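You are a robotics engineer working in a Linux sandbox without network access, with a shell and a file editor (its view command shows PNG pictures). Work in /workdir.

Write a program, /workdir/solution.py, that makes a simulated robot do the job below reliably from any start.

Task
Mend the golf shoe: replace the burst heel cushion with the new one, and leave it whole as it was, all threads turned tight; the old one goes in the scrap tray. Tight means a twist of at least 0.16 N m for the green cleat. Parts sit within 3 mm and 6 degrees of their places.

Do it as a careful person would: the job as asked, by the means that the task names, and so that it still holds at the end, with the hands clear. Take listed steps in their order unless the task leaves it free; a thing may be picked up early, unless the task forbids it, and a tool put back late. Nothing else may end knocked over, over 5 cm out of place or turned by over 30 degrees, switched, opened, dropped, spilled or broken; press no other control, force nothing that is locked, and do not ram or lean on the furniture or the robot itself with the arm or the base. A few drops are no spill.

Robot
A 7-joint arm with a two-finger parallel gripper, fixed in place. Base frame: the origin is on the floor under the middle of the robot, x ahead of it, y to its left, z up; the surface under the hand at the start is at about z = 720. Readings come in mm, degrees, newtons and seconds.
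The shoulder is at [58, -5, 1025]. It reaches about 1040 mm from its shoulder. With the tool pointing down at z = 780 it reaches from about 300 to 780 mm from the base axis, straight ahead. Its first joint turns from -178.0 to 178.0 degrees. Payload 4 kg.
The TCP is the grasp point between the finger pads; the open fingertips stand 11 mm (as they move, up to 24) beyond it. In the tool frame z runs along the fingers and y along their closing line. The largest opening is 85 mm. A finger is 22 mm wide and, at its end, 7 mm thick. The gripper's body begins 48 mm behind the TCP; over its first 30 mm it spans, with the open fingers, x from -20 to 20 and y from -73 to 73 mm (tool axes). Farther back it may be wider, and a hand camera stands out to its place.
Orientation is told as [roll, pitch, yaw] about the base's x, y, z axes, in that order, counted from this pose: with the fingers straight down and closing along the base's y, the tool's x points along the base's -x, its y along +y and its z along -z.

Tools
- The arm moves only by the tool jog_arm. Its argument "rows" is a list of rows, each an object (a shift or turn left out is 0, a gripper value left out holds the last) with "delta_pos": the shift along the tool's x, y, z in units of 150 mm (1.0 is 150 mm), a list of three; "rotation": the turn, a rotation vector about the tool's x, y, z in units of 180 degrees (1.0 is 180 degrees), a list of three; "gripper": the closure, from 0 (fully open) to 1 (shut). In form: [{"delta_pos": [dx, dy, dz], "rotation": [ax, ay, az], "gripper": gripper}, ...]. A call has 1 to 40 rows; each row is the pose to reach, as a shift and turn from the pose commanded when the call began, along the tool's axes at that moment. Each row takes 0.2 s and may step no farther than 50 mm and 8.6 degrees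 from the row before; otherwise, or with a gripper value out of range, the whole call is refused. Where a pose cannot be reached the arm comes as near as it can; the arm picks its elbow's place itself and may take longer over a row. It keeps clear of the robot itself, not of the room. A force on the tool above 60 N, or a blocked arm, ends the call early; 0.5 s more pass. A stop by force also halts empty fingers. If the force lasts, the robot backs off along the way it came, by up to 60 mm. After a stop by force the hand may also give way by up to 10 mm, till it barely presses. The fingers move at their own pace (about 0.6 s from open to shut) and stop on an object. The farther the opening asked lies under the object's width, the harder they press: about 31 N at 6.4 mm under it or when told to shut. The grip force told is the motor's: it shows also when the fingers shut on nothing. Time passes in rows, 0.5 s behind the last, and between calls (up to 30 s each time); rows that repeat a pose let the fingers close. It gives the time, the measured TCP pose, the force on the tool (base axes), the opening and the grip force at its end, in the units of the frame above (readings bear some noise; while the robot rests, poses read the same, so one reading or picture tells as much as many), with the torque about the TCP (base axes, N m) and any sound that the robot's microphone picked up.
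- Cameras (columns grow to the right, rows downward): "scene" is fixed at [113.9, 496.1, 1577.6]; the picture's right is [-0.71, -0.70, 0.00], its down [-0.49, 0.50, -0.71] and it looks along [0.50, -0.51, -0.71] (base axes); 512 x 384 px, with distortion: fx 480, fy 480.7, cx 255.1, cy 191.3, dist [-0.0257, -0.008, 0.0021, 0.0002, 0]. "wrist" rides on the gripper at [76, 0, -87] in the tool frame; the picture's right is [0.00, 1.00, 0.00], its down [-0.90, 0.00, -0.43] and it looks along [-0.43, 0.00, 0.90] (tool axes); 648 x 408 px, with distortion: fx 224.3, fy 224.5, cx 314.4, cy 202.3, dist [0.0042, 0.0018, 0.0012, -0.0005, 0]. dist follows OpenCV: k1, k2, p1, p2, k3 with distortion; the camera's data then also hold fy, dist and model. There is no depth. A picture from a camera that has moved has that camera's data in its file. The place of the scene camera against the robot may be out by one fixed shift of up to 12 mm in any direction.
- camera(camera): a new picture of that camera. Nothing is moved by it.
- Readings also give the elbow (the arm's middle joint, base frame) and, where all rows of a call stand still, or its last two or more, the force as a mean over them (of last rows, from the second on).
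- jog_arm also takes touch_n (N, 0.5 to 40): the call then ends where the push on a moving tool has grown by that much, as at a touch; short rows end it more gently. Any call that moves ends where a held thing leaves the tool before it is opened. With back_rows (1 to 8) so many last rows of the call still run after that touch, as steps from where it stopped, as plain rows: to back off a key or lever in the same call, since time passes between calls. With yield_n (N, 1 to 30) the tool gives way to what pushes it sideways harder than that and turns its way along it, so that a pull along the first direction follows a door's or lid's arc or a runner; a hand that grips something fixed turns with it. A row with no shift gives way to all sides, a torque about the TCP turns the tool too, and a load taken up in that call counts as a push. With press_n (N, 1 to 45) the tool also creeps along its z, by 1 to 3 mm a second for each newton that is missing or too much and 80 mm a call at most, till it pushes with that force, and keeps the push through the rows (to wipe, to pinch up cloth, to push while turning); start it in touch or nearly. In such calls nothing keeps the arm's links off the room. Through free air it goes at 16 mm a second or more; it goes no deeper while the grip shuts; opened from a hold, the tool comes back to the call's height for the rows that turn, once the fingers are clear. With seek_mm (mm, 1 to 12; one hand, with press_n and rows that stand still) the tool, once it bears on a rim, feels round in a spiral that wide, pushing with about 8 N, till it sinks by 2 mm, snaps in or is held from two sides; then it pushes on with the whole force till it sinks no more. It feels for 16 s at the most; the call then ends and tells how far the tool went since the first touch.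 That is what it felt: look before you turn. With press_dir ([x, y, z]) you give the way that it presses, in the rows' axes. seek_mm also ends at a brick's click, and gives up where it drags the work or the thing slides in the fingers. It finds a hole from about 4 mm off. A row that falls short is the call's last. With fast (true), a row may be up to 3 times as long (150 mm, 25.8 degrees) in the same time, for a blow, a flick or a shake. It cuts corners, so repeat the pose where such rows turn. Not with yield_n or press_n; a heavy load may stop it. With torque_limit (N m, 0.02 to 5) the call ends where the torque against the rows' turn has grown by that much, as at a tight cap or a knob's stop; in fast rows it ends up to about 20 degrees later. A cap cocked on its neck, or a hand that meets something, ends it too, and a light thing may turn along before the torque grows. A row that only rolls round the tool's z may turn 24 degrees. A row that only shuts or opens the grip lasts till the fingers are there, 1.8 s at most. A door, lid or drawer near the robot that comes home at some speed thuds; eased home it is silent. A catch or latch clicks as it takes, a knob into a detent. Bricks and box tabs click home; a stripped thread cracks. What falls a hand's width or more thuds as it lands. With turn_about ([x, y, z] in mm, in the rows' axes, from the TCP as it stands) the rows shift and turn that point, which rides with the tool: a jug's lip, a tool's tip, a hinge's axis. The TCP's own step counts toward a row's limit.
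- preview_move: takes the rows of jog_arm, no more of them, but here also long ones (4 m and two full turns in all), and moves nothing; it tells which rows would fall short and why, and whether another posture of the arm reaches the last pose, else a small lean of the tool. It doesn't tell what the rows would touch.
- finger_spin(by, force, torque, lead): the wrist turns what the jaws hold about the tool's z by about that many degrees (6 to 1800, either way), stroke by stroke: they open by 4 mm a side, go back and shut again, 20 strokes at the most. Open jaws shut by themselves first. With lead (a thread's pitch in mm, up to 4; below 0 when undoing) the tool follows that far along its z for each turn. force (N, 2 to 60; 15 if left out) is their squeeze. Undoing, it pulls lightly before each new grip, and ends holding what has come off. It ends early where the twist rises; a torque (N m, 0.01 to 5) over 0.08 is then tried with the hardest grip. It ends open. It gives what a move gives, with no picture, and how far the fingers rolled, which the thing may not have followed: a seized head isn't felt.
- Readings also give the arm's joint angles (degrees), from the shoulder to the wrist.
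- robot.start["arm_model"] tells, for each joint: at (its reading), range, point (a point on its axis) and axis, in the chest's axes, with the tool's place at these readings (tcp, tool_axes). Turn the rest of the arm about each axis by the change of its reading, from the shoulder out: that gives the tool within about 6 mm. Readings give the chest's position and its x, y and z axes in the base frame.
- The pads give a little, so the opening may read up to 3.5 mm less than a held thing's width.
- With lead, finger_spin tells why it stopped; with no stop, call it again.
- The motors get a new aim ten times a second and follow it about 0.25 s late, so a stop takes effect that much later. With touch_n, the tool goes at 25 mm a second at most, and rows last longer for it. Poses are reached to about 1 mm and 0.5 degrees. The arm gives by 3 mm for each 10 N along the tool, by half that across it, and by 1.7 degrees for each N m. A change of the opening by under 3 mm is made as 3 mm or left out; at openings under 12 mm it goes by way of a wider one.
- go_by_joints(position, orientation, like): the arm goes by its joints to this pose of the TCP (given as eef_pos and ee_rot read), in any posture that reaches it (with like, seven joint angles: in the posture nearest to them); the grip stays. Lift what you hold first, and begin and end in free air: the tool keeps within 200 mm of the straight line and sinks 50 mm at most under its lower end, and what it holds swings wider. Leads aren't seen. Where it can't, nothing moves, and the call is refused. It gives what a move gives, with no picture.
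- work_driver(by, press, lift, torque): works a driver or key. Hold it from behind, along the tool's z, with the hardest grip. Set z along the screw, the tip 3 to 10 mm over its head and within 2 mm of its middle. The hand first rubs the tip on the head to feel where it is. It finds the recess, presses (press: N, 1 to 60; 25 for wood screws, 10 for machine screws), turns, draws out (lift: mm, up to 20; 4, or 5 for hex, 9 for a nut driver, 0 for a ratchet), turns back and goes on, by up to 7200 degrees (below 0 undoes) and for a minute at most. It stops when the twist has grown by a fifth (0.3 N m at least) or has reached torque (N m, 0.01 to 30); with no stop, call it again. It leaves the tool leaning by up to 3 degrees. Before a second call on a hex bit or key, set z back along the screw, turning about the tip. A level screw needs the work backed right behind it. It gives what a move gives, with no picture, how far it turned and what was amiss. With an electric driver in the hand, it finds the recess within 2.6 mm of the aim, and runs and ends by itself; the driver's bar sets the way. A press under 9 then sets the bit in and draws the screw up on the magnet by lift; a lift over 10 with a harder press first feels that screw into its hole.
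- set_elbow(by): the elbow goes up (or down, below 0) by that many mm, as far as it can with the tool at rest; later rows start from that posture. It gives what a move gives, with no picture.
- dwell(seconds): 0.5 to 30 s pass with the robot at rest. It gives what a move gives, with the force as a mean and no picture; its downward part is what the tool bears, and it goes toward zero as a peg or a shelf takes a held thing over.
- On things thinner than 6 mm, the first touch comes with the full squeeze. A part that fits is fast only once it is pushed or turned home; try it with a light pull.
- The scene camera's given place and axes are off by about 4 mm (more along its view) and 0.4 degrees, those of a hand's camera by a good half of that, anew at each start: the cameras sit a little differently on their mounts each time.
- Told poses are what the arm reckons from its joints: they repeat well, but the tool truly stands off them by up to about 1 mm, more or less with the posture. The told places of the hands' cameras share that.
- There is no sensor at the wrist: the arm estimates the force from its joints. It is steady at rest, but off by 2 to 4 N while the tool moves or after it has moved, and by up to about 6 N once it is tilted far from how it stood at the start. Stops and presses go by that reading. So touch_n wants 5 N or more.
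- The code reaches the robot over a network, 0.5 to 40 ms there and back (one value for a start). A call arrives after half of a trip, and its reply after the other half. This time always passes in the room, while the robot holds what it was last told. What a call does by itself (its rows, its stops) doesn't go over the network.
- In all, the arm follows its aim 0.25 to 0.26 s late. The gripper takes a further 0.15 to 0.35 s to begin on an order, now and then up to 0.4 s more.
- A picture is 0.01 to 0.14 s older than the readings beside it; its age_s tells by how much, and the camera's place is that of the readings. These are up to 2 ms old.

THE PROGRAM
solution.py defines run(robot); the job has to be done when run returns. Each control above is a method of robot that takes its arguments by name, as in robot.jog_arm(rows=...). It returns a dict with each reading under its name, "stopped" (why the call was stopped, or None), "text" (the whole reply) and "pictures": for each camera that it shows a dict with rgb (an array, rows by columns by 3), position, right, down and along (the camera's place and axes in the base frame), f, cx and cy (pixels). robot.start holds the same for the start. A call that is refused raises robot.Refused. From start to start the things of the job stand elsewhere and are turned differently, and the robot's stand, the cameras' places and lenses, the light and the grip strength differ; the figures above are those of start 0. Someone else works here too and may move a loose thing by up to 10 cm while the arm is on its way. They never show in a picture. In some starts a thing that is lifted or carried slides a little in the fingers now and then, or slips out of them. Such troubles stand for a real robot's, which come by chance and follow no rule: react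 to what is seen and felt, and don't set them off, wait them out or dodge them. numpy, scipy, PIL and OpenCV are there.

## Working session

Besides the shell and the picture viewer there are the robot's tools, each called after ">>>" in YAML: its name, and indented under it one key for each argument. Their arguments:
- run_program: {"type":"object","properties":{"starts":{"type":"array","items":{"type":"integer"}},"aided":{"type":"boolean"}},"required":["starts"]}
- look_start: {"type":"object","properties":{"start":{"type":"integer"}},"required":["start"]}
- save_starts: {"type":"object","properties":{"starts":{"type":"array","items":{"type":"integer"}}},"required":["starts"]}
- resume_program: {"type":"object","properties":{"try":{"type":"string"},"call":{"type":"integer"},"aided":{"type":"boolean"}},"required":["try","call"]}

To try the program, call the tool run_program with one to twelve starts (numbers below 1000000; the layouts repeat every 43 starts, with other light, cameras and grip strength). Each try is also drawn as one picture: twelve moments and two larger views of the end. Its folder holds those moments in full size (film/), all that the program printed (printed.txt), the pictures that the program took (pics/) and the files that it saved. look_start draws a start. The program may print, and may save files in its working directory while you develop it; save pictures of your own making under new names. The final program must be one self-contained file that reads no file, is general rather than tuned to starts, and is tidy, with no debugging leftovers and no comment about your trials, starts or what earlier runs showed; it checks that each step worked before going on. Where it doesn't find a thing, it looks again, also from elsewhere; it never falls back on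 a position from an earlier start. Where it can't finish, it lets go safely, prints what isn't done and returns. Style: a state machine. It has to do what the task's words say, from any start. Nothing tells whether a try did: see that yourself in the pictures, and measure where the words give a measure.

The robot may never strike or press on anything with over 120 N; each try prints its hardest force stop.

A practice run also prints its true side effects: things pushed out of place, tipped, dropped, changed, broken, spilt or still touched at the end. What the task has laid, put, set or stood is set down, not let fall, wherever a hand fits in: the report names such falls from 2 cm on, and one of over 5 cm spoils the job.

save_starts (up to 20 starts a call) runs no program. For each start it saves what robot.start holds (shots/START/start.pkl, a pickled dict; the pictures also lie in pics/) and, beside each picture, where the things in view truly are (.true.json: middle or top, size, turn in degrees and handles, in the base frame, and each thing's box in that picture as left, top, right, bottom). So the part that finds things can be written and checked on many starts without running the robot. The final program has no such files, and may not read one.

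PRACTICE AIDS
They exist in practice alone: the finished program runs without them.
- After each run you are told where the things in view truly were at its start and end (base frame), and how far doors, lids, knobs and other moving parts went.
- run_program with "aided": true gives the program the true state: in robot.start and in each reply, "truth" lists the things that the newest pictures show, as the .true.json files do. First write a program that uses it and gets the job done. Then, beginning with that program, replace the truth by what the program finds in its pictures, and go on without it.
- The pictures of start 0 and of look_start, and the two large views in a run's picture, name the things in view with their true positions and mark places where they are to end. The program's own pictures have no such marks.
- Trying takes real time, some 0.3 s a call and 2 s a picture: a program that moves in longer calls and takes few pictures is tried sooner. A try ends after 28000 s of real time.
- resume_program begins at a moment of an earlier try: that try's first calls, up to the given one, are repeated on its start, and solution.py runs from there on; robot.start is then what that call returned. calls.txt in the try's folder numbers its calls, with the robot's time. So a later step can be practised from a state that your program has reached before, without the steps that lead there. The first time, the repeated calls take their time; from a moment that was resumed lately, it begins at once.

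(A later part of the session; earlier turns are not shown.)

>>> run_program:
  starts: [1,5,8,13,20,28,10,22,3,17,31,14]
  aided: true

```text
start 1: the program ran to its end; ended at 1348 s after 654 calls; force stops 0; side effects: none; picture: runs/028_start1/film.png
truly, at the start (base frame, mm): new cushion middle [609.0, -248.0, 738.0], turned 176.0 degrees; orange heel wedge middle [634.0, 16.0, 868.0], turned -90.0 degrees; grey shank plate middle [634.0, -6.0, 881.0], turned -90.0 degrees; black heel tread middle [634.0, 16.0, 882.0], turned -90.0 degrees; green cleat middle [612.0, -100.0, 882.0], turned -90.0 degrees; green cleat middle [650.0, -100.0, 882.0], turned -90.0 degrees; green cleat middle [631.0, -142.0, 882.0], turned -90.0 degrees; green cleat middle [633.0, 46.0, 892.0], turned -90.0 degrees; green cleat middle [633.0, -16.0, 892.0], turned -90.0 degrees; scrap tray top [658.0, 250.0, 734.0], turned -90.0 degrees
truly, at the end (base frame, mm): new cushion middle [609.0, -248.0, 738.0], turned 176.0 degrees; orange heel wedge middle [502.0, 295.0, 777.0], turned -179.0 degrees; grey shank plate middle [500.0, -193.0, 736.0], turned 91.0 degrees; black heel tread middle [503.0, 160.0, 734.0], turned -90.0 degrees; green cleat middle [650.0, -100.0, 882.0], turned -90.0 degrees; green cleat middle [503.0, 66.0, 736.0], turned -46.0 degrees; green cleat middle [483.0, 24.0, 736.0], turned -58.0 degrees; burst heel cushion middle [633.0, 15.0, 864.0], turned -90.0 degrees; scrap tray top [658.0, 250.0, 734.0], turned -90.0 degrees; scrap tray middle [658.0, 250.0, 742.0], turned -90.0 degrees; golf shoe middle [633.0, -49.0, 813.0], turned -90.0 degrees; golf shoe board middle [598.0, -50.0, 725.0], turned -90.0 degrees
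Stopped: no headway in the state 'deliver'.
Not done: set aside the heel tread.
Not done: set aside the heel wedge.
Not done: scrap the burst cushion.
Not done: fit the new cushion.
Not done: fit the heel wedge.
Not done: fit the shank plate.
Not done: fit the heel tread.
Not done: fit the front heel cleat.
Not done: fit the rear heel cleat.
Not done: tighten the front heel cleat.
Not done: tighten the rear heel cleat.
Not done: look in the tray for the burst cushion.
Not done: look over the heel's three layers.
find_shoe | uns par | uns par | loc app par DROP recover loc split loc topple postpone loc app app loc app app par app tip_over app | loc app drag loc app drag loc app drag loc app drag loc app app drag loc app app drag loc app app drag loc app par par par par par par app loc topple postpone loc app app drag loc app drag loc app loc app tip_over back_off tip_over back_off tip_over back_off tip_over back_off tip_over back_off tip_over back_off tip_over back_off tip_over back_off tip_over back_off tip_over back_off tip_over back_off tip_over back_off tip_over back_off tip_over back_off real 2249

start 5: the program ran to its end; ended at 874 s after 416 calls; force stops 0; side effects: none; picture: runs/028_start5/film.png
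truly, at the start (base frame, mm): new cushion middle [554.0, -215.0, 738.0], turned 7.0 degrees; orange heel wedge middle [634.0, 16.0, 868.0], turned -90.0 degrees; grey shank plate middle [634.0, -6.0, 881.0], turned -90.0 degrees; black heel tread middle [634.0, 16.0, 882.0], turned -90.0 degrees; green cleat middle [612.0, -100.0, 882.0], turned -90.0 degrees; green cleat middle [650.0, -100.0, 882.0], turned -90.0 degrees; green cleat middle [631.0, -142.0, 882.0], turned -90.0 degrees; green cleat middle [633.0, 46.0, 892.0], turned -90.0 degrees; green cleat middle [633.0, -16.0, 892.0], turned -90.0 degrees; scrap tray top [658.0, 250.0, 734.0], turned -90.0 degrees; golf shoe middle [633.0, -49.0, 813.0], turned -90.0 degrees
truly, at the end (base frame, mm): new cushion middle [554.0, -215.0, 738.0], turned 7.0 degrees; orange heel wedge middle [501.0, -271.0, 737.0], turned -90.0 degrees; grey shank plate middle [496.0, 254.0, 736.0], turned 96.0 degrees; black heel tread middle [536.0, -19.0, 734.0], turned -117.0 degrees; green cleat middle [612.0, -100.0, 882.0], turned -90.0 degrees; green cleat middle [650.0, -100.0, 882.0], turned -90.0 degrees; green cleat middle [631.0, -142.0, 882.0], turned -90.0 degrees; green cleat middle [496.0, 75.0, 736.0], turned -46.0 degrees; green cleat middle [501.0, 10.0, 736.0], turned -44.0 degrees; burst heel cushion middle [633.0, 15.0, 864.0], turned -90.0 degrees; scrap tray top [658.0, 250.0, 734.0], turned -90.0 degrees; golf shoe middle [633.0, -49.0, 813.0], turned -90.0 degrees; golf shoe board middle [598.0, -50.0, 725.0], turned -90.0 degrees; leaflet middle [886.0, -353.0, 853.0], turned -91.0 degrees
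Stopped: no headway in the state 'deliver'.
Not done: set aside the heel wedge.
Not done: set aside the heel tread.
Not done: scrap the burst cushion.
Not done: fit the new cushion.
Not done: fit the heel wedge.
Not done: fit the shank plate.
Not done: fit the heel tread.
Not done: fit the front heel cleat.
Not done: fit the rear heel cleat.
Not done: tighten the front heel cleat.
Not done: tighten the rear heel cleat.
Not done: look in the tray for the burst cushion.
Not done: look over the heel's three layers.
find_shoe | uns par | uns par | loc app par DROP recover loc split loc topple postpone loc app tip_over app | loc app drag loc app tip_over back_off tip_over back_off tip_over back_off tip_over back_off tip_over back_off tip_over back_off tip_over back_off tip_over back_off tip_over back_off tip_over back_off tip_over back_off tip_over back_off tip_over back_off tip_over back_off real 1708

start 8: the program ran to its end; ended at 985 s after 465 calls; force stops 0; side effects: none; picture: runs/028_start8/film.png
truly, at the start (base frame, mm): new cushion middle [652.0, -316.0, 738.0], turned -105.0 degrees; orange heel wedge middle [684.0, -34.0, 868.0], turned -90.0 degrees; grey shank plate middle [684.0, -56.0, 881.0], turned -90.0 degrees; black heel tread middle [684.0, -34.0, 882.0], turned -90.0 degrees; green cleat middle [662.0, -150.0, 882.0], turned -90.0 degrees; green cleat middle [700.0, -150.0, 882.0], turned -90.0 degrees; green cleat middle [681.0, -192.0, 882.0], turned -90.0 degrees; green cleat middle [683.0, -4.0, 892.0], turned -90.0 degrees; green cleat middle [683.0, -66.0, 892.0], turned -90.0 degrees; scrap tray top [708.0, 200.0, 734.0], turned -90.0 degrees; golf shoe middle [683.0, -99.0, 813.0], turned -90.0 degrees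; golf shoe board middle [648.0, -100.0, 725.0], turned -90.0 degrees
truly, at the end (base frame, mm): orange heel wedge middle [684.0, -34.0, 868.0], turned -90.0 degrees; grey shank plate middle [684.0, -57.0, 881.0], turned -91.0 degrees; black heel tread middle [684.0, -35.0, 882.0], turned -91.0 degrees; green cleat middle [662.0, -150.0, 882.0], turned -90.0 degrees; green cleat middle [700.0, -150.0, 882.0], turned -90.0 degrees; green cleat middle [681.0, -192.0, 882.0], turned -90.0 degrees; green cleat middle [683.0, -4.0, 892.0], turned -76.0 degrees; green cleat middle [683.0, -66.0, 892.0], turned -124.0 degrees; burst heel cushion middle [709.0, 201.0, 742.0], turned -90.0 degrees; scrap tray top [708.0, 200.0, 734.0], turned -90.0 degrees; golf shoe middle [683.0, -99.0, 813.0], turned -90.0 degrees; golf shoe board middle [648.0, -100.0, 725.0], turned -90.0 degrees; scrap tray middle [708.0, 200.0, 742.0], turned -90.0 degrees; leaflet middle [912.0, -368.0, 853.0], turned -89.0 degrees
The shoe is mended, and the burst cushion lies in the scrap tray.
find_shoe | uns par | uns par | loc app par DROP recover loc split loc app par app | loc app par app | loc app par app | app scrap check_scrap | loc app ins | app ins | app ins | app ins | app loc app ins scr | app ins scr | scr | scr | check_scrap | inspect | real 2090

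start 13: the program ran to its end; ended at 1005 s after 484 calls; force stops 0; side effects: none; picture: runs/028_start13/film.png
truly, at the start (base frame, mm): new cushion middle [636.0, -122.0, 738.0], turned 19.0 degrees; orange heel wedge middle [634.0, 116.0, 868.0], turned -90.0 degrees; grey shank plate middle [634.0, 94.0, 881.0], turned -90.0 degrees; black heel tread middle [634.0, 116.0, 882.0], turned -90.0 degrees; green cleat middle [612.0, 0.0, 882.0], turned -90.0 degrees; green cleat middle [650.0, 0.0, 882.0], turned -90.0 degrees; green cleat middle [631.0, -42.0, 882.0], turned -90.0 degrees; green cleat middle [633.0, 146.0, 892.0], turned -90.0 degrees; green cleat middle [633.0, 84.0, 892.0], turned -90.0 degrees; scrap tray top [658.0, 350.0, 734.0], turned -90.0 degrees
truly, at the end (base frame, mm): new cushion middle [634.0, 115.0, 864.0], turned 90.0 degrees; orange heel wedge middle [565.0, 39.0, 753.0], turned -96.0 degrees; grey shank plate middle [518.0, 40.0, 738.0], turned -76.0 degrees; black heel tread middle [528.0, 62.0, 734.0], turned -87.0 degrees; green cleat middle [612.0, 0.0, 882.0], turned -90.0 degrees; green cleat middle [650.0, 0.0, 882.0], turned -90.0 degrees; green cleat middle [631.0, -42.0, 882.0], turned -90.0 degrees; green cleat middle [503.0, 167.0, 736.0], turned -45.0 degrees; green cleat middle [502.0, 109.0, 736.0], turned -42.0 degrees; golf shoe middle [633.0, 51.0, 813.0], turned -90.0 degrees; golf shoe board middle [598.0, 50.0, 725.0], turned -90.0 degrees; scrap tray middle [658.0, 350.0, 742.0], turned -90.0 degrees
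Stopped: no headway in the state 'approach'.
Not done: set aside the shank plate.
Not done: set aside the heel wedge.
Not done: set aside the heel tread.
Not done: fit the heel wedge.
Not done: fit the shank plate.
Not done: fit the heel tread.
Not done: fit the front heel cleat.
Not done: fit the rear heel cleat.
Not done: tighten the front heel cleat.
Not done: tighten the rear heel cleat.
Not done: look in the tray for the burst cushion.
Not done: look over the heel's three layers.
find_shoe | uns par | uns par | loc app par | app scrap check_scrap | loc app par app ins | app ins DROP recover loc split loc topple postpone loc app drag loc app loc app loc app loc app loc app loc app loc app loc app loc app loc app drag loc app loc app loc app real 1729

start 20: the program ran to its end; ended at 1229 s after 611 calls; force stops 0; side effects: none; picture: runs/028_start20/film.png
truly, at the start (base frame, mm): new cushion middle [637.0, -353.0, 738.0], turned -176.0 degrees; orange heel wedge middle [634.0, -84.0, 868.0], turned -90.0 degrees; grey shank plate middle [634.0, -106.0, 881.0], turned -90.0 degrees; black heel tread middle [634.0, -84.0, 882.0], turned -90.0 degrees; green cleat middle [612.0, -200.0, 882.0], turned -90.0 degrees; green cleat middle [650.0, -200.0, 882.0], turned -90.0 degrees; green cleat middle [631.0, -242.0, 882.0], turned -90.0 degrees; green cleat middle [633.0, -54.0, 892.0], turned -90.0 degrees; green cleat middle [633.0, -116.0, 892.0], turned -90.0 degrees; scrap tray top [658.0, 150.0, 734.0], turned -90.0 degrees
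truly, at the end (base frame, mm): orange heel wedge middle [635.0, -85.0, 868.0], turned -90.0 degrees; grey shank plate middle [634.0, -107.0, 881.0], turned -90.0 degrees; black heel tread middle [633.0, -85.0, 882.0], turned -90.0 degrees; green cleat middle [612.0, -200.0, 882.0], turned -90.0 degrees; green cleat middle [650.0, -200.0, 882.0], turned -90.0 degrees; green cleat middle [631.0, -242.0, 882.0], turned -90.0 degrees; green cleat middle [633.0, -54.0, 892.0], turned -90.0 degrees; green cleat middle [633.0, -116.0, 892.0], turned -119.0 degrees; burst heel cushion middle [659.0, 151.0, 742.0], turned -90.0 degrees; scrap tray top [658.0, 150.0, 734.0], turned -90.0 degrees; golf shoe middle [633.0, -149.0, 813.0], turned -90.0 degrees; golf shoe board middle [598.0, -150.0, 725.0], turned -90.0 degrees; scrap tray middle [658.0, 150.0, 742.0], turned -90.0 degrees; leaflet middle [877.0, -451.0, 853.0], turned -92.0 degrees
The shoe is mended, and the burst cushion lies in the scrap tray.
find_shoe | uns par | uns par | loc app par DROP recover loc split loc topple postpone loc app drag loc topple postpone loc app tip_over app | loc topple postpone loc app tip_over app | loc app tip_over app | app scrap check_scrap | loc app ins | app ins | app ins | app ins | app app ins scr | app ins scr | scr | scr | check_scrap | inspect | real 2567

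start 28: the program ran to its end; ended at 1530 s after 754 calls; force stops 0; side effects: none; picture: runs/028_start28/film.png
truly, at the start (base frame, mm): new cushion middle [653.0, -9.0, 738.0], turned -178.0 degrees; orange heel wedge middle [634.0, 216.0, 868.0], turned -90.0 degrees; grey shank plate middle [634.0, 194.0, 881.0], turned -90.0 degrees; black heel tread middle [634.0, 216.0, 882.0], turned -90.0 degrees; green cleat middle [612.0, 100.0, 882.0], turned -90.0 degrees; green cleat middle [650.0, 100.0, 882.0], turned -90.0 degrees; green cleat middle [631.0, 58.0, 882.0], turned -90.0 degrees; green cleat middle [633.0, 246.0, 892.0], turned -90.0 degrees; green cleat middle [633.0, 184.0, 892.0], turned -90.0 degrees; scrap tray top [658.0, 450.0, 734.0], turned -90.0 degrees
truly, at the end (base frame, mm): orange heel wedge middle [634.0, 215.0, 868.0], turned -89.0 degrees; grey shank plate middle [634.0, 193.0, 881.0], turned -90.0 degrees; black heel tread middle [634.0, 215.0, 882.0], turned -90.0 degrees; green cleat middle [612.0, 100.0, 882.0], turned -90.0 degrees; green cleat middle [650.0, 100.0, 882.0], turned -90.0 degrees; green cleat middle [631.0, 58.0, 882.0], turned -90.0 degrees; green cleat middle [633.0, 246.0, 892.0], turned -79.0 degrees; green cleat middle [633.0, 184.0, 892.0], turned -80.0 degrees; burst heel cushion middle [660.0, 452.0, 742.0], turned -15.0 degrees; scrap tray top [658.0, 450.0, 734.0], turned -90.0 degrees; golf shoe middle [633.0, 151.0, 813.0], turned -90.0 degrees; golf shoe board middle [598.0, 150.0, 725.0], turned -90.0 degrees; scrap tray middle [658.0, 450.0, 742.0], turned -90.0 degrees; leaflet middle [872.0, -152.0, 853.0], turned -88.0 degrees
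The shoe is mended, and the burst cushion lies in the scrap tray.
find_shoe | uns par | uns par | loc app par | app scrap check_scrap | loc app par app ins | app ins DROP recover loc split loc topple postpone loc app loc app tip_over app | loc app drag loc app par app app app tip_over back_off back_off tip_over back_off tip_over back_off tip_over back_off tip_over back_off recover loc app | loc app tip_over app | app par app ins | app ins | app ins | app loc app ins scr | app ins scr | scr | scr | check_scrap | inspect | real 2895

start 10: the program ran to its end; ended at 1245 s after 689 calls; force stops 0; side effects: none; picture: runs/028_start10/film.png
truly, at the start (base frame, mm): new cushion middle [664.0, -374.0, 738.0], turned -148.0 degrees; orange heel wedge middle [634.0, -84.0, 868.0], turned -90.0 degrees; grey shank plate middle [634.0, -106.0, 881.0], turned -90.0 degrees; black heel tread middle [634.0, -84.0, 882.0], turned -90.0 degrees; green cleat middle [612.0, -200.0, 882.0], turned -90.0 degrees; green cleat middle [650.0, -200.0, 882.0], turned -90.0 degrees; green cleat middle [631.0, -242.0, 882.0], turned -90.0 degrees; green cleat middle [633.0, -54.0, 892.0], turned -90.0 degrees; green cleat middle [633.0, -116.0, 892.0], turned -90.0 degrees; scrap tray top [658.0, 150.0, 734.0], turned -90.0 degrees; golf shoe middle [633.0, -149.0, 813.0], turned -90.0 degrees
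truly, at the end (base frame, mm): new cushion middle [634.0, -85.0, 864.0], turned -91.0 degrees; orange heel wedge middle [566.0, 29.0, 738.0], turned -91.0 degrees; grey shank plate middle [487.0, 41.0, 736.0], turned 90.0 degrees; black heel tread middle [532.0, -119.0, 734.0], turned -110.0 degrees; green cleat middle [612.0, -200.0, 882.0], turned -90.0 degrees; green cleat middle [650.0, -200.0, 882.0], turned -90.0 degrees; green cleat middle [631.0, -242.0, 882.0], turned -90.0 degrees; green cleat middle [505.0, 136.0, 736.0], turned -45.0 degrees; green cleat middle [494.0, -47.0, 742.0], turned 25.0 degrees; burst heel cushion middle [658.0, 150.0, 742.0], turned -90.0 degrees; scrap tray top [658.0, 150.0, 734.0], turned -90.0 degrees; golf shoe middle [633.0, -149.0, 813.0], turned -90.0 degrees; golf shoe board middle [598.0, -150.0, 725.0], turned -90.0 degrees; scrap tray middle [658.0, 150.0, 742.0], turned -90.0 degrees
Stopped: no headway in the state 'approach'.
Not done: set aside the heel tread.
Not done: fit the heel wedge.
Not done: fit the shank plate.
Not done: fit the heel tread.
Not done: fit the front heel cleat.
Not done: fit the rear heel cleat.
Not done: tighten the front heel cleat.
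Not done: tighten the rear heel cleat.
Not done: look in the tray for the burst cushion.
Not done: look over the heel's three layers.
find_shoe | uns par | uns par recover loc topple loc app par | loc app par | app scrap check_scrap | loc app app ins | app ins DROP recover loc split loc topple postpone loc topple postpone loc app par app tip_over app | loc topple postpone loc app par app tip_over app | loc app loc app drag loc app app drag loc app app drag loc app app drag loc app app drag loc app loc app app drag loc app drag loc real 2080

start 22: the program ran to its end; ended at 556 s after 231 calls; force stops 0; side effects: none; picture: runs/028_start22/film.png
truly, at the start (base frame, mm): new cushion middle [700.0, -117.0, 738.0], turned 55.0 degrees; orange heel wedge middle [634.0, 116.0, 868.0], turned -90.0 degrees; grey shank plate middle [634.0, 94.0, 881.0], turned -90.0 degrees; black heel tread middle [634.0, 116.0, 882.0], turned -90.0 degrees; green cleat middle [612.0, 0.0, 882.0], turned -90.0 degrees; green cleat middle [650.0, 0.0, 882.0], turned -90.0 degrees; green cleat middle [631.0, -42.0, 882.0], turned -90.0 degrees; green cleat middle [633.0, 146.0, 892.0], turned -90.0 degrees; green cleat middle [633.0, 84.0, 892.0], turned -90.0 degrees; scrap tray top [658.0, 350.0, 734.0], turned -90.0 degrees; golf shoe middle [633.0, 51.0, 813.0], turned -90.0 degrees
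truly, at the end (base frame, mm): new cushion middle [700.0, -117.0, 738.0], turned 55.0 degrees; black heel tread middle [450.0, 244.0, 734.0], turned -82.0 degrees; green cleat middle [611.0, -11.0, 882.0], turned -82.0 degrees; green cleat middle [648.0, -6.0, 882.0], turned -82.0 degrees; green cleat middle [635.0, -50.0, 882.0], turned -82.0 degrees; green cleat middle [503.0, 168.0, 736.0], turned -46.0 degrees; burst heel cushion middle [616.0, 105.0, 864.0], turned -82.0 degrees; scrap tray top [658.0, 350.0, 734.0], turned -90.0 degrees; golf shoe middle [625.0, 42.0, 813.0], turned -82.0 degrees; scrap tray middle [658.0, 350.0, 742.0], turned -90.0 degrees; golf shoe board middle [598.0, 50.0, 725.0], turned -90.0 degrees
Stopped: no headway in the state 'deliver'.
Not done: set aside the heel tread.
Not done: set aside the shank plate.
Not done: set aside the heel wedge.
Not done: scrap the burst cushion.
Not done: fit the new cushion.
Not done: fit the heel wedge.
Not done: fit the shank plate.
Not done: fit the heel tread.
Not done: fit the front heel cleat.
Not done: fit the rear heel cleat.
Not done: tighten the front heel cleat.
Not done: tighten the rear heel cleat.
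Not done: look in the tray for the burst cushion.
Not done: look over the heel's three layers.
find_shoe | uns par | uns par | loc app par DROP recover loc split loc app loc app loc app tip_over back_off tip_over back_off tip_over back_off tip_over back_off tip_over back_off tip_over back_off tip_over back_off tip_over back_off tip_over back_off tip_over back_off tip_over back_off tip_over back_off tip_over back_off tip_over back_off real 1301

start 3: the program ran to its end; ended at 280 s after 62 calls; force stops 0; side effects: none; picture: runs/028_start3/film.png
truly, at the start (base frame, mm): new cushion middle [669.0, -320.0, 738.0], turned 36.0 degrees; orange heel wedge middle [634.0, -84.0, 868.0], turned -90.0 degrees; grey shank plate middle [634.0, -106.0, 881.0], turned -90.0 degrees; black heel tread middle [634.0, -84.0, 882.0], turned -90.0 degrees; green cleat middle [612.0, -200.0, 882.0], turned -90.0 degrees; green cleat middle [650.0, -200.0, 882.0], turned -90.0 degrees; green cleat middle [631.0, -242.0, 882.0], turned -90.0 degrees; green cleat middle [633.0, -54.0, 892.0], turned -90.0 degrees; green cleat middle [633.0, -116.0, 892.0], turned -90.0 degrees; scrap tray top [658.0, 150.0, 734.0], turned -90.0 degrees
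truly, at the end (base frame, mm): new cushion middle [669.0, -320.0, 738.0], turned 36.0 degrees; orange heel wedge middle [634.0, -84.0, 868.0], turned -90.0 degrees; grey shank plate middle [634.0, -106.0, 881.0], turned -90.0 degrees; black heel tread middle [634.0, -84.0, 882.0], turned -90.0 degrees; green cleat middle [612.0, -200.0, 882.0], turned -90.0 degrees; green cleat middle [650.0, -200.0, 882.0], turned -90.0 degrees; green cleat middle [631.0, -242.0, 882.0], turned -90.0 degrees; green cleat middle [504.0, 136.0, 736.0], turned -45.0 degrees; green cleat middle [585.0, -85.0, 752.0], turned -41.0 degrees; scrap tray top [658.0, 150.0, 734.0], turned -90.0 degrees; golf shoe middle [633.0, -149.0, 813.0], turned -90.0 degrees; golf shoe board middle [598.0, -150.0, 725.0], turned -90.0 degrees; scrap tray middle [658.0, 150.0, 742.0], turned -90.0 degrees
Stopped: there is no room to reach the front heel cleat.
Not done: unscrew the front heel cleat.
Not done: set aside the heel's three layers.
Not done: scrap the burst cushion.
Not done: fit the new cushion.
Not done: fit the heel's three layers.
Not done: fit the front heel cleat.
Not done: fit the rear heel cleat.
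Not done: tighten the front heel cleat.
Not done: tighten the rear heel cleat.
Not done: look in the tray for the burst cushion.
Not done: look over the heel's three layers.
find_shoe | uns par | uns par DROP recover loc app drag real 740

start 17: the program ran to its end; ended at 921 s after 411 calls; force stops 0; side effects: none; picture: runs/028_start17/film.png
truly, at the start (base frame, mm): new cushion middle [675.0, 30.0, 738.0], turned 68.0 degrees; orange heel wedge middle [684.0, 266.0, 868.0], turned -90.0 degrees; grey shank plate middle [684.0, 244.0, 881.0], turned -90.0 degrees; black heel tread middle [684.0, 266.0, 882.0], turned -90.0 degrees; green cleat middle [662.0, 150.0, 882.0], turned -90.0 degrees; green cleat middle [700.0, 150.0, 882.0], turned -90.0 degrees; green cleat middle [681.0, 108.0, 882.0], turned -90.0 degrees; green cleat middle [683.0, 296.0, 892.0], turned -90.0 degrees; green cleat middle [683.0, 234.0, 892.0], turned -90.0 degrees; scrap tray top [708.0, 500.0, 734.0], turned -90.0 degrees
truly, at the end (base frame, mm): orange heel wedge middle [685.0, 265.0, 868.0], turned -90.0 degrees; grey shank plate middle [685.0, 244.0, 881.0], turned -90.0 degrees; black heel tread middle [685.0, 266.0, 882.0], turned -90.0 degrees; green cleat middle [662.0, 150.0, 882.0], turned -90.0 degrees; green cleat middle [700.0, 150.0, 882.0], turned -90.0 degrees; green cleat middle [681.0, 108.0, 882.0], turned -90.0 degrees; green cleat middle [683.0, 296.0, 892.0], turned -93.0 degrees; green cleat middle [683.0, 234.0, 892.0], turned -93.0 degrees; burst heel cushion middle [713.0, 505.0, 742.0], turned 30.0 degrees; scrap tray top [708.0, 500.0, 734.0], turned -90.0 degrees; golf shoe middle [683.0, 201.0, 813.0],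 turned -90.0 degrees; golf shoe board middle [648.0, 200.0, 725.0], turned -90.0 degrees; scrap tray middle [708.0, 500.0, 742.0], turned -90.0 degrees; leaflet middle [921.0, -56.0, 853.0], turned -88.0 degrees
The shoe is mended, and the burst cushion lies in the scrap tray.
find_shoe | uns par | uns par | loc app par | app scrap check_scrap | loc app loc app par app ins | app ins | app ins DROP recover loc app par app recover loc app ins scr | app ins scr | scr | scr | check_scrap | inspect | real 2098

start 31: the program ran to its end; ended at 820 s after 329 calls; force stops 0; side effects: none; picture: runs/028_start31/film.png
truly, at the start (base frame, mm): new cushion middle [691.0, -475.0, 738.0], turned 113.0 degrees; orange heel wedge middle [684.0, -184.0, 868.0], turned -90.0 degrees; grey shank plate middle [684.0, -206.0, 881.0], turned -90.0 degrees; black heel tread middle [684.0, -184.0, 882.0], turned -90.0 degrees; green cleat middle [662.0, -300.0, 882.0], turned -90.0 degrees; green cleat middle [700.0, -300.0, 882.0], turned -90.0 degrees; green cleat middle [681.0, -342.0, 882.0], turned -90.0 degrees; green cleat middle [683.0, -154.0, 892.0], turned -90.0 degrees; green cleat middle [683.0, -216.0, 892.0], turned -90.0 degrees; scrap tray top [708.0, 50.0, 734.0], turned -90.0 degrees
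truly, at the end (base frame, mm): orange heel wedge middle [685.0, -185.0, 868.0], turned -90.0 degrees; grey shank plate middle [685.0, -207.0, 881.0], turned -90.0 degrees; black heel tread middle [685.0, -185.0, 882.0], turned -90.0 degrees; green cleat middle [662.0, -300.0, 882.0], turned -90.0 degrees; green cleat middle [700.0, -300.0, 882.0], turned -90.0 degrees; green cleat middle [681.0, -342.0, 882.0], turned -90.0 degrees; green cleat middle [683.0, -154.0, 892.0], turned -129.0 degrees; green cleat middle [683.0, -216.0, 892.0], turned -122.0 degrees; burst heel cushion middle [708.0, 50.0, 742.0], turned -90.0 degrees; scrap tray top [708.0, 50.0, 734.0], turned -90.0 degrees; golf shoe middle [683.0, -249.0, 813.0], turned -90.0 degrees; golf shoe board middle [648.0, -250.0, 725.0], turned -90.0 degrees; scrap tray middle [708.0, 50.0, 742.0], turned -90.0 degrees; leaflet middle [931.0, -550.0, 853.0], turned -88.0 degrees
The shoe is mended, and the burst cushion lies in the scrap tray.
find_shoe | uns par DROP recover loc app par | uns par | loc app par | app scrap check_scrap | loc app par app ins | app ins | app ins scr | app ins scr | scr | scr | check_scrap | inspect | real 1881

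start 14: the program ran to its end; ended at 924 s after 460 calls; force stops 0; side effects: none; picture: runs/028_start14/film.png
truly, at the start (base frame, mm): new cushion middle [704.0, -121.0, 738.0], turned -58.0 degrees; orange heel wedge middle [634.0, 116.0, 868.0], turned -90.0 degrees; grey shank plate middle [634.0, 94.0, 881.0], turned -90.0 degrees; black heel tread middle [634.0, 116.0, 882.0], turned -90.0 degrees; green cleat middle [612.0, 0.0, 882.0], turned -90.0 degrees; green cleat middle [650.0, 0.0, 882.0], turned -90.0 degrees; green cleat middle [631.0, -42.0, 882.0], turned -90.0 degrees; green cleat middle [633.0, 146.0, 892.0], turned -90.0 degrees; green cleat middle [633.0, 84.0, 892.0], turned -90.0 degrees; scrap tray top [658.0, 350.0, 734.0], turned -90.0 degrees
truly, at the end (base frame, mm): new cushion middle [704.0, -121.0, 738.0], turned -58.0 degrees; orange heel wedge middle [565.0, 264.0, 738.0], turned -90.0 degrees; grey shank plate middle [501.0, -152.0, 736.0], turned 92.0 degrees; black heel tread middle [501.0, 78.0, 734.0], turned -90.0 degrees; green cleat middle [612.0, 0.0, 882.0], turned -90.0 degrees; green cleat middle [503.0, 335.0, 736.0], turned -51.0 degrees; green cleat middle [504.0, 167.0, 736.0], turned -45.0 degrees; burst heel cushion middle [633.0, 115.0, 864.0], turned -90.0 degrees; scrap tray top [658.0, 350.0, 734.0], turned -90.0 degrees; golf shoe middle [633.0, 51.0, 813.0], turned -90.0 degrees; golf shoe board middle [598.0, 50.0, 725.0], turned -90.0 degrees; scrap tray middle [658.0, 350.0, 742.0], turned -90.0 degrees
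Stopped: no headway in the state 'deliver'.
Not done: set aside the heel tread.
Not done: scrap the burst cushion.
Not done: fit the new cushion.
Not done: fit the heel wedge.
Not done: fit the shank plate.
Not done: fit the heel tread.
Not done: fit the front heel cleat.
Not done: fit the rear heel cleat.
Not done: tighten the front heel cleat.
Not done: tighten the rear heel cleat.
Not done: look in the tray for the burst cushion.
Not done: look over the heel's three layers.
find_shoe | uns par recover loc app par | uns par | loc app par DROP recover loc split loc topple postpone loc topple postpone loc app tip_over app par app | loc topple postpone loc app tip_over app | loc app app tip_over back_off tip_over back_off tip_over back_off tip_over back_off tip_over back_off tip_over back_off tip_over back_off tip_over back_off tip_over back_off tip_over back_off tip_over back_off tip_over back_off tip_over back_off tip_over back_off real 1780
```

```bash
cd /workdir; for r in 1 5 14 22 28; do echo "#### $r"; n=$(grep -n "== back_off" runs/028_start$r/log.txt | head -1 | cut -d: -f1); sed -n "$((n-14)),$((n+1))p" runs/028_start$r/log.txt | grep -v "^ *T " | sed -e 's/  */ /g; s/\[ /[/g; s/ \]/]/g' | cut -c1-420; done
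```

```text
#### 1
571 1171s jog 5 [517.3 -16. 965.8] [-4.9 48.7 -115.8] F [-1. 1.7 -2.2] w 54.0 31.2 q37 5 128 
572 picture
 see_hold False [21.86 0.55 -19.24 -70.02 -0.08 165.62]
573 1174s jog 8 [517.8 -16.1 1010.1] [0. -0.1 -112.1] F [-0.6 0.3 -1.6] w 54.0 30.5 q37 14 75 
574 1179s jog 20 [553.3 -304.9 1010.] [0. 0. 121.4] F [-1. 2.9 -0.8] w 54.0 31.3 q37 44 -10 
575 1180s jog 5 [562.2 -376.5 1009.8] [-0.1 0. 89.8] F [-0.8 1.1 0.3] w 54.0 30.4 q37 47 -39 
576 1183s jog 20 [562.2 -377.4 992.8] [-32.8 -13.6 138.2] F [-1.5 1.5 -0.1] w 54.0 30.6 q37 26 -3 out of reach, approached as far as the arm can: row 12 (row 12: joint 6 at its end (1 is at the shoulder); short by 1.0 mm and 4.0 degrees)
== back_off the heel tread (call 576, real 1981)
577 1187s jog 12 [633.6 -35.5 964.5] [0.4 0.2 89.9] F [-2.4 0.8 -0.7] w 54.0 31.4 q37 39 -70 
#### 5
226 526s jog 5 [523.9 43.7 963.4] [-3.6 40.1 -108.6] F [-3.5 -1.6 0.2] w 56.7 43.4 q37 -51 90 
227 picture
 see_hold False [18.58 0.68 -15.55 -79.2 0. 161.57]
228 532s jog 20 [537.9 -119. 964.2] [-42.2 59.6 138.3] F [-5.2 2. 0.6] w 56.4 42.6 q37 -103 90 
229 534s jog 20 [542.5 -147.2 964.4] [-38.9 58.7 127.1] F [-7.6 0.2 2.2] w 56.7 42.5 q37 -85 53 out of reach, approached as far as the arm can: row 4 (row 4: joint 4 at its end (1 is at the shoulder); short by 1.0 mm and 4.0 degrees)
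== back_off the heel wedge (call 229, real 1158)
230 535s jog 3 [542.5 -147.1 1069.8] [-38.8 58.8 127.1] F [-6.7 0.5 0.2] w 56.7 42.7 q37 -101 60 
#### 14
346 713s jog 5 [522.7 103.6 966.] [-6.1 46.6 -106.6] F [-0.4 0.5 -0.1] w 53.9 33.8 q37 -68 77 
347 picture
 see_hold False [21.55 0.49 -19.65 -70.39 -0.02 165.6]
348 716s jog 8 [523.6 102.7 1010.9] [0.1 -0.2 -102.1] F [0.1 -0.6 -0.7] w 53.9 34.5 q37 -46 46 
349 721s jog 20 [553.7 -189.6 1010.] [0. -0.3 128.5] F [0.6 0.2 1.7] w 53.9 34.7 q37 -11 -35 
350 722s jog 6 [563.3 -276.8 1009.4] [0.2 -0.2 89.9] F [-0.3 1.1 0.9] w 53.9 34.7 q37 -1 -62 
351 726s jog 20 [563. -275.9 989.4] [-39.9 -20.5 155.2] F [-0.1 0.9 0.4] w 53.9 34.4 q37 -44 -8 out of reach, approached as far as the arm can: row 15 (row 15: joint 6 at its end (1 is at the shoulder); short by 2.0 mm and 8.0 degrees)
== back_off the heel tread (call 351, real 1437)
352 730s jog 15 [630.2 65.6 964.1] [-0.2 0.5 90.2] F [1.5 0.8 0.3] w 53.9 34.3 q37 -19 -105 
#### 22
142 372s jog 5 [474.9 102.8 968.] [6.4 51.3 -89.1] F [0.6 0.7 -1.1] w 54.0 31.3 q37 -26 133 
143 picture
 see_hold False [20.17 0.41 -20.75 -66.85 -1.41 165.03]
144 375s jog 8 [475.8 103.3 1012.6] [0.1 -0.4 -94.] F [0.3 0.1 -1.2] w 54.0 31.6 q37 -14 67 
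145 380s jog 20 [581.1 -168.9 1012.5] [0.3 -0.2 140.] F [-0.7 1.4 0.] w 54.0 32.0 q37 18 -15 
146 382s jog 8 [624.3 -277.1 1011.6] [0.1 0. 89.5] F [-1.4 0.9 -0.7] w 54.0 31.5 q37 27 -56 
147 386s jog 20 [623.9 -276.9 986.9] [-97.8 39.4 -24.2] F [-0.5 -2.2 -0.3] w 54.0 31.6 q37 81 -149 
148 388s jog 15 [624.8 -272.1 990.3] [-101.9 11.6 -34.6] F [0.6 -1.3 -0.2] w 54.0 30.9 q37 93 -169 out of reach, approached as far as the arm can: row 6 (row 6: joint 6 at its end (1 is at the shoulder); short by 3.0 mm and 8.0 degrees) the forearm leant on something, up to 38 N hardest press of base, trunk or arm so far: 33 N
== back_off the heel tread (call 148, real 967)
149 389s jog 20 [625.3 -269.3 989.8] [-101.6 9.1 -34.2] F [1. 2.4 0.2] w 54.0 31.1 q37 93 -172 out of reach, approached as far as the arm can: row 1 (row 1: joint 6 at its end (1 is at the shoulder); short by 1.0 mm and 4.0 degrees) the forearm leant on something, up to 27 N hardest press of base, trunk or arm so far: 33 N
#### 28
409 784s jog 5 [503.3 -150.3 965.1] [0.6 49. -88.] F [-1.4 0.6 2.] w 56.3 31.8 q37 -61 107 
410 picture
 see_hold False [18.94 0.39 -14.62 76.29 -0.07 -162.97]
411 788s jog 8 [502.5 -150.6 1009.8] [0. -0.2 -88.4] F [0.1 0.7 0.5] w 56.3 32.1 q37 -52 89 
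412 793s jog 20 [588.9 -177.2 1009.6] [0. -0.1 141.7] F [-0.5 1.5 2.2] w 56.3 32.1 q37 -18 -27 
413 795s jog 8 [623.3 -187.9 1009.8] [0.1 -0.1 90.1] F [-0.4 1.7 0.4] w 56.3 31.7 q37 -5 -73 
414 800s jog 20 [623. -188.2 985.3] [-87.7 25.6 -14.9] F [1.2 2.4 0.] w 56.3 31.8 q37 52 -175 
415 802s jog 14 [621.1 -188.7 982.] [-93.7 10.8 -31.9] F [-0.5 1.3 0.1] w 56.3 31.9 q37 85 -172 out of reach, approached as far as the arm can: row 5 (row 5: joint 6 at its end (1 is at the shoulder); short by 3.0 mm and 7.0 degrees)
== back_off the heel wedge (call 415, real 1536)
416 804s jog 20 [618.9 -188.7 983.4] [-88.9 -7.5 -29.1] F [-0.1 0.4 -0.8] w 56.3 31.8 q37 144 -175 out of reach, approached as far as the arm can: row 3 (row 3: joint 6, 7 at its end (1 is at the shoulder); short by 2.0 mm and 4.0 degrees)
```

```bash
cd /workdir; for r in 13 10; do echo "#### $r"; grep -n "^== " runs/028_start$r/log.txt | tail -32 | cut -c1-80 | tr '\n' ';' | cut -c1-1500; echo; done; echo; n=$(grep -n "== drag" runs/028_start13/log.txt | head -1 | cut -d: -f1); sed -n "$((n-25)),$((n+110))p" runs/028_start13/log.txt | grep -v -E "^ *T (green|golf|scrap|new|burst)" | grep -v -E " jog |picture" | sed -e 's/  */ /g; s/\[ /[/g; s/ \]/]/g' | cut -c1-200
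```

```text
#### 13
600:== locate the shank plate (call 299, real 1295);622:== approach the shank plate (call 305, real 1309);634:== grasp the shank plate (call 313, real 1329);637:== locate the shank plate (call 315, real 1335);663:== approach the shank plate (call 324, real 1354);675:== grasp the shank plate (call 332, real 1374);678:== locate the shank plate (call 334, real 1380);700:== approach the shank plate (call 340, real 1393);712:== grasp the shank plate (call 348, real 1415);715:== locate the shank plate (call 350, real 1419);741:== approach the shank plate (call 359, real 1435);753:== grasp the shank plate (call 367, real 1455);756:== locate the shank plate (call 369, real 1460);778:== approach the shank plate (call 375, real 1472);790:== grasp the shank plate (call 383, real 1490);793:== locate the shank plate (call 385, real 1495);819:== approach the shank plate (call 394, real 1514);831:== grasp the shank plate (call 402, real 1535);834:== locate the shank plate (call 404, real 1540);856:== approach the shank plate (call 410, real 1555);868:== grasp the shank plate (call 418, real 1575);871:== locate the shank plate (call 420, real 1580);897:== approach the shank plate (call 429, real 1599);898:== drag the shank plate (call 429, real 1599);917:== locate the shank plate (call 435, real 1622);940:== approach the shank plate (call 441, real 1635);952:== grasp the shank plate (call 449, real 1655);955:== locate the shank plate (call 451, real 1660);981:== approach the shank plate (cal

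#### 10
1017:== locate the heel tread (call 501, real 1648);1043:== approach the heel tread (call 509, real 1662);1057:== grasp the heel tread (call 519, real 1680);1064:== locate the heel tread (call 524, real 1692);1089:== approach the heel tread (call 532, real 1706);1090:== drag the heel tread (call 532, real 1706);1108:== locate the heel tread (call 537, real 1726);1134:== approach the heel tread (call 545, real 1738);1145:== approach the heel tread (call 552, real 1752);1146:== drag the heel tread (call 552, real 1752);1166:== locate the heel tread (call 560, real 1776);1188:== approach the heel tread (call 566, real 1787);1199:== approach the heel tread (call 573, real 1801);1200:== drag the heel tread (call 573, real 1801);1222:== locate the heel tread (call 582, real 1829);1250:== approach the heel tread (call 592, real 1849);1261:== approach the heel tread (call 599, real 1863);1262:== drag the heel tread (call 599, real 1863);1284:== locate the heel tread (call 608, real 1891);1308:== approach the heel tread (call 615, real 1905);1319:== approach the heel tread (call 622, real 1919);1320:== drag the heel tread (call 622, real 1919);1342:== locate the heel tread (call 631, real 1949);1370:== approach the heel tread (call 641, real 1969);1380:== locate the heel tread (call 648, real 1984);1402:== approach the heel tread (call 653, real 1992);1416:== approach the heel tread (call 663, real 2013);1417:== drag the heel tread (call 663, real 2013);1438:== locate the heel tread (


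 watch_shoe True [633.42 114.74 860.15] -90.21
 spot r260 n1 A None
 spot r260 n1 A None
 spot r260 n1 A None
 spot r260 n1 A None
 spot r260 n1 A None
 spot r260 n1 A [58.85 -109.69 -117.44 1.29 7.25 -162.27] sup 0.62 seen 1.00
 spot r25 n2 A [58.64 -109.44 -119.34 -2.85 -3.35 -162.68] sup 0.61 seen 1.00
 tell_face True [58.17 -109.01 -128.38 -3.54 3.7 -162.64]
== approach the shank plate (call 259, real 1183)
== drag the shank plate (call 259, real 1183)
 T orange heel wedge [79. -65.1 -107.1] -100.0 175
 T grey shank plate [78.1 -104.1 -122.1] -73.0 179
 T black heel tread [55.1 -104.2 -126.1] -86.0 180
== locate the shank plate (call 266, real 1214)
 T orange heel wedge [76. -67.1 -107.1] -98.0 175
 T grey shank plate [75.1 -106.2 -122.1] -73.0 179
 T black heel tread [54.1 -104.2 -126.1] -86.0 180
 spot r260 n1 A None
 spot r260 n1 A [55.27 -111.09 -126.8 1.32 6.14 -162.47] sup 0.75 seen 1.00
 spot r25 n2 A [54.65 -111.76 -128.32 -2.92 -0.34 -162.64] sup 0.75 seen 1.00
 tell_face True [54.62 -111.69 -128.65 -2.62 0.13 -162.69]
== approach the shank plate (call 272, real 1228)
 spot r25 n2 U None
 spot r25 n2 A None
== locate the shank plate (call 280, real 1249)
 T orange heel wedge [76. -67.1 -107.1] -98.0 175
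 T grey shank plate [75.1 -106.2 -122.1] -73.0 179
 T black heel tread [54.1 -104.2 -126.1] -86.0 180
 watch_shoe True [633.34 115.08 860.15] -90.21
 spot r260 n1 A None
 spot r260 n1 A [55.38 -111.12 -127.15 0.55 5.68 -162.46] sup 0.77 seen 1.00
 spot r25 n2 A [55.09 -111.62 -127.92 -2.74 1.1 -162.57] sup 0.76 seen 1.00
 tell_face True [55.12 -111.56 -128.19 -2.98 1.49 -162.58]
== approach the shank plate (call 289, real 1268)
 spot r25 n2 U None
 spot r25 n2 A [54.96 -111.6 -127.86 -1.77 -0.16 -162.55] sup 0.54 seen 0.91
 tell_face True [54.85 -111.65 -127.87 -1.84 -0.34 -162.58]
== grasp the shank plate (call 297, real 1290)
== locate the shank plate (call 299, real 1295)
 T orange heel wedge [76.3 -67.1 -107.1] -98.0 175
 T grey shank plate [75.5 -106.1 -122.1] -73.0 179
 T black heel tread [54.5 -104.1 -126.1] -86.0 180
```

```bash
cd /workdir; n=$(grep -n "== drag" runs/028_start10/log.txt | head -1 | cut -d: -f1); sed -n "$((n-45)),$((n+130))p" runs/028_start10/log.txt | grep -v -E "^ *T (green|golf|scrap|new|burst)" | grep -v -E " jog [0-9]+  \[|picture" | sed -e 's/  */ /g; s/\[ /[/g; s/ \]/]/g' | cut -c1-220
```

```text
514 908s jog 20 {'touch_n': 20} [522.9 -119.7 866.7] [-0.7 50.2 -106.8] F [-2.9 -3.2 2.9] w 70.5 0.1 q37 -64 96 
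515 911s jog 14 {'touch_n': 20} [522.7 -119.9 798.7] [-0.6 50.2 -106.8] F [-2.5 -2.3 4.2] w 70.5 0.0 q37 -60 99 
518 915s jog 12 {'touch_n': 20} [523. -120.7 798.4] [-0.6 50.1 -106.4] F [-3.2 -0.8 2.8] w 70.5 0.0 q37 -60 100 
 spot r25 n2 U [36.59 -109.32 -129.2 0. -0. -16.02] sup 0.83 seen 0.65
 spot r25 n2 A [36.66 -109.01 -129.2 7.38 -1.18 -15.89] sup 0.85 seen 0.66
 tell_face True [36.84 -109.06 -128.41 8.82 -1.56 -15.98]
== grasp the heel tread (call 519, real 1680)
521 918s jog 4 {'touch_n': 6.0} [519.7 -118.6 755.3] [13.4 48.7 -95.9] F [-1.9 -2.9 5.4] w 70.5 0.1 q37 -59 107 
 spot r4 n1 A [36.39 -109.21 -130.09 6.19 -1.26 -15.53] sup 0.97 seen 0.68
== locate the heel tread (call 524, real 1692)
 T orange heel wedge [-113.5 -67. -122.3] -91.0 0
 T grey shank plate [-125.1 -146.1 -124.3] 90.0 0
 T black heel tread [37.7 -101.4 -126.2] -108.0 180
 spot r260 n1 A [39.72 -101.25 -123.03 -2.3 -3.53 -17.98] sup 1.00 seen 1.00
 spot r260 n1 A [39.95 -101.23 -122.1 -1.94 -4.31 -17.91] sup 1.00 seen 1.00
 spot r25 n2 A [38.51 -100.92 -125.26 2.1 -4.84 -17.8] sup 0.93 seen 1.00
 tell_face True [38.2 -101.75 -125.37 -9.21 -2.55 -18.45]
== approach the heel tread (call 532, real 1706)
== drag the heel tread (call 532, real 1706)
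 T orange heel wedge [-113.5 -67. -122.3] -91.0 0
 T grey shank plate [-125.1 -146.1 -124.3] 90.0 0
 T black heel tread [37.7 -101.4 -126.2] -108.0 180
535 944s jog 19 {'touch_n': 6.0} [538. -132.7 764.6] [-0.1 29.8 161.6] F [-1. -0.8 0.5] w 0.0 33.2 q37 24 -43 stopped in row 15: TOUCH
536 947s jog 16 {'press_n': 7, 'press_dir': [-0.4969739610275555, 0.0015145356607113997, 0.867764131686897]} [494.1 -83.2 759.8] [0. 29.9 161.6] F [0.7 -1.5 0.1] w 0.0 32.1 q37 28 -40 
== locate the heel tread (call 537, real 1726)
 T orange heel wedge [-113.5 -67. -122.3] -91.0 0
 T grey shank plate [-125.1 -146.1 -124.3] 90.0 0
 T black heel tread [32.7 -104.4 -126.2] -109.0 180
 watch_shoe True [632.78 -84.76 860.25] -90.26
 spot r260 n1 A [35.76 -104.69 -123.55 -3.98 -3.61 -17.86] sup 0.96 seen 1.00
 spot r260 n1 A [36.07 -104.62 -122.41 -3.59 -4.48 -17.75] sup 0.95 seen 1.00
 spot r25 n2 A [33.25 -104.24 -128.01 1.78 -4.8 -18.13] sup 0.81 seen 1.00
 tell_face False [33.15 -105.19 -128.24 1.17 -3.98 -20.74]
== approach the heel tread (call 545, real 1738)
547 964s jog 20 {'touch_n': 20} [523.7 -124.8 865.8] [-1.9 3.5 68.8] F [0. -0.3 -0.3] w 70.5 0.0 q37 8 -96 
548 968s jog 13 {'touch_n': 20} [523.6 -125.2 800.8] [-1.8 4. 68.8] F [0.1 0.6 0.8] w 70.5 0.1 q37 7 -98 
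551 971s jog 12 {'touch_n': 20} [523.2 -125.3 800.8] [-1.8 4. 68.8] F [-1. -0.5 0.6] w 70.5 0.2 q37 8 -97 
 spot r25 n2 U [33.48 -105.45 -130.43 0. -0. -20.99] sup 0.71 seen 0.92
 spot r25 n2 A [33.49 -105.47 -130.57 4.06 -0.58 -20.64] sup 0.74 seen 0.92
 tell_face True [34.09 -104.76 -129.86 -0.06 -0.28 -18.71]
== approach the heel tread (call 552, real 1752)
== drag the heel tread (call 552, real 1752)
 T orange heel wedge [-113.5 -67.3 -122.3] -91.0 0
 T grey shank plate [-125.1 -146.4 -124.3] 90.0 0
 T black heel tread [32.7 -104.6 -126.2] -109.0 180
556 986s jog 20 {'touch_n': 20} [537.4 -133.4 864.8] [0.1 30.3 -108.7] F [-0.7 -0.7 2.3] w 0.0 33.1 q37 -47 92 
557 989s jog 14 {'touch_n': 20} [537.4 -133.5 795.2] [0.1 30.3 -108.8] F [-1.7 -1.3 2.7] w 0.0 32.7 q37 -44 94 
558 992s jog 19 {'touch_n': 6.0} [537.8 -133.7 764.5] [0.1 30.2 -108.8] F [-1.7 -1.4 2.4] w 0.0 32.7 q37 -43 95 stopped in row 13: TOUCH
559 996s jog 16 {'press_n': 7, 'press_dir': [-0.5030199466302351, -0.0015084433277809672, 0.8642734855882382]} [493.5 -83. 760.4] [0. 30.1 -109.] F [-1.7 -1.2 1.6] w 0.0 33.4 q37 -43 92 
== locate the heel tread (call 560, real 1776)
 T orange heel wedge [-113.5 -67.3 -122.3] -91.0 0
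 T grey shank plate [-125.1 -146.4 -124.3] 90.0 0
 T black heel tread [32.7 -104.6 -126.2] -109.0 180
 spot r260 n1 A [35.76 -105.23 -124.36 -4.03 -3.03 -18.1] sup 1.00 seen 1.00
 spot r260 n1 A [36.07 -105.15 -123.18 -3.7 -4.05 -17.99] sup 1.00 seen 1.00
 spot r25 n2 A [33.88 -104.65 -127.43 -0.25 -4.61 -18.21] sup 0.88 seen 1.00
 tell_face False [33.55 -106.16 -127.25 -8.67 -2.96 -21.38]
== approach the heel tread (call 566, real 1787)
568 1014s jog 20 {'touch_n': 20} [522.2 -136.4 866.] [11.7 -44.8 59.7] F [-2.9 -1.4 3.5] w 70.5 0.0 q37 -8 -56 
569 1018s jog 13 {'touch_n': 20} [522.7 -136.8 802.1] [11.7 -44.8 59.6] F [-2.2 -2.1 3.5] w 70.5 0.1 q37 -8 -51 
572 1022s jog 12 {'touch_n': 20} [522.8 -136.5 801.2] [11.7 -44.8 59.7] F [-3.7 -2.7 3.4] w 70.5 0.0 q37 -8 -52 
 spot r25 n2 U [33.09 -104.8 -130.43 0. -0. -21.73] sup 0.79 seen 1.00
 spot r25 n2 A [32.7 -104.87 -130.55 1.23 -0.43 -21.39] sup 0.88 seen 1.00
 tell_face True [33.16 -104.11 -130.49 -0.2 -0.27 -18.53]
== approach the heel tread (call 573, real 1801)
== drag the heel tread (call 573, real 1801)
 T orange heel wedge [-113.5 -67.3 -122.3] -91.0 0
 T grey shank plate [-125.1 -146.4 -124.3] 90.0 0
 T black heel tread [32.7 -104.6 -126.2] -109.0 180
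580 1039s jog 19 {'touch_n': 6.0} [533.4 -128.5 761.8] [-0.2 49.8 -153.8] F [-2.7 -4. 2.8] w 0.0 30.5 q37 -56 100 stopped in row 13: TOUCH
581 1042s jog 16 {'press_n': 7, 'press_dir': [-0.7637960286346422, 0.0022530677911206387, 0.6454537553748353]} [470.7 -106.3 758.] [-0.4 50.2 -153.9] F [-0.9 -3. 1.4] w 0.0 33.0 q37 -55 101 
```

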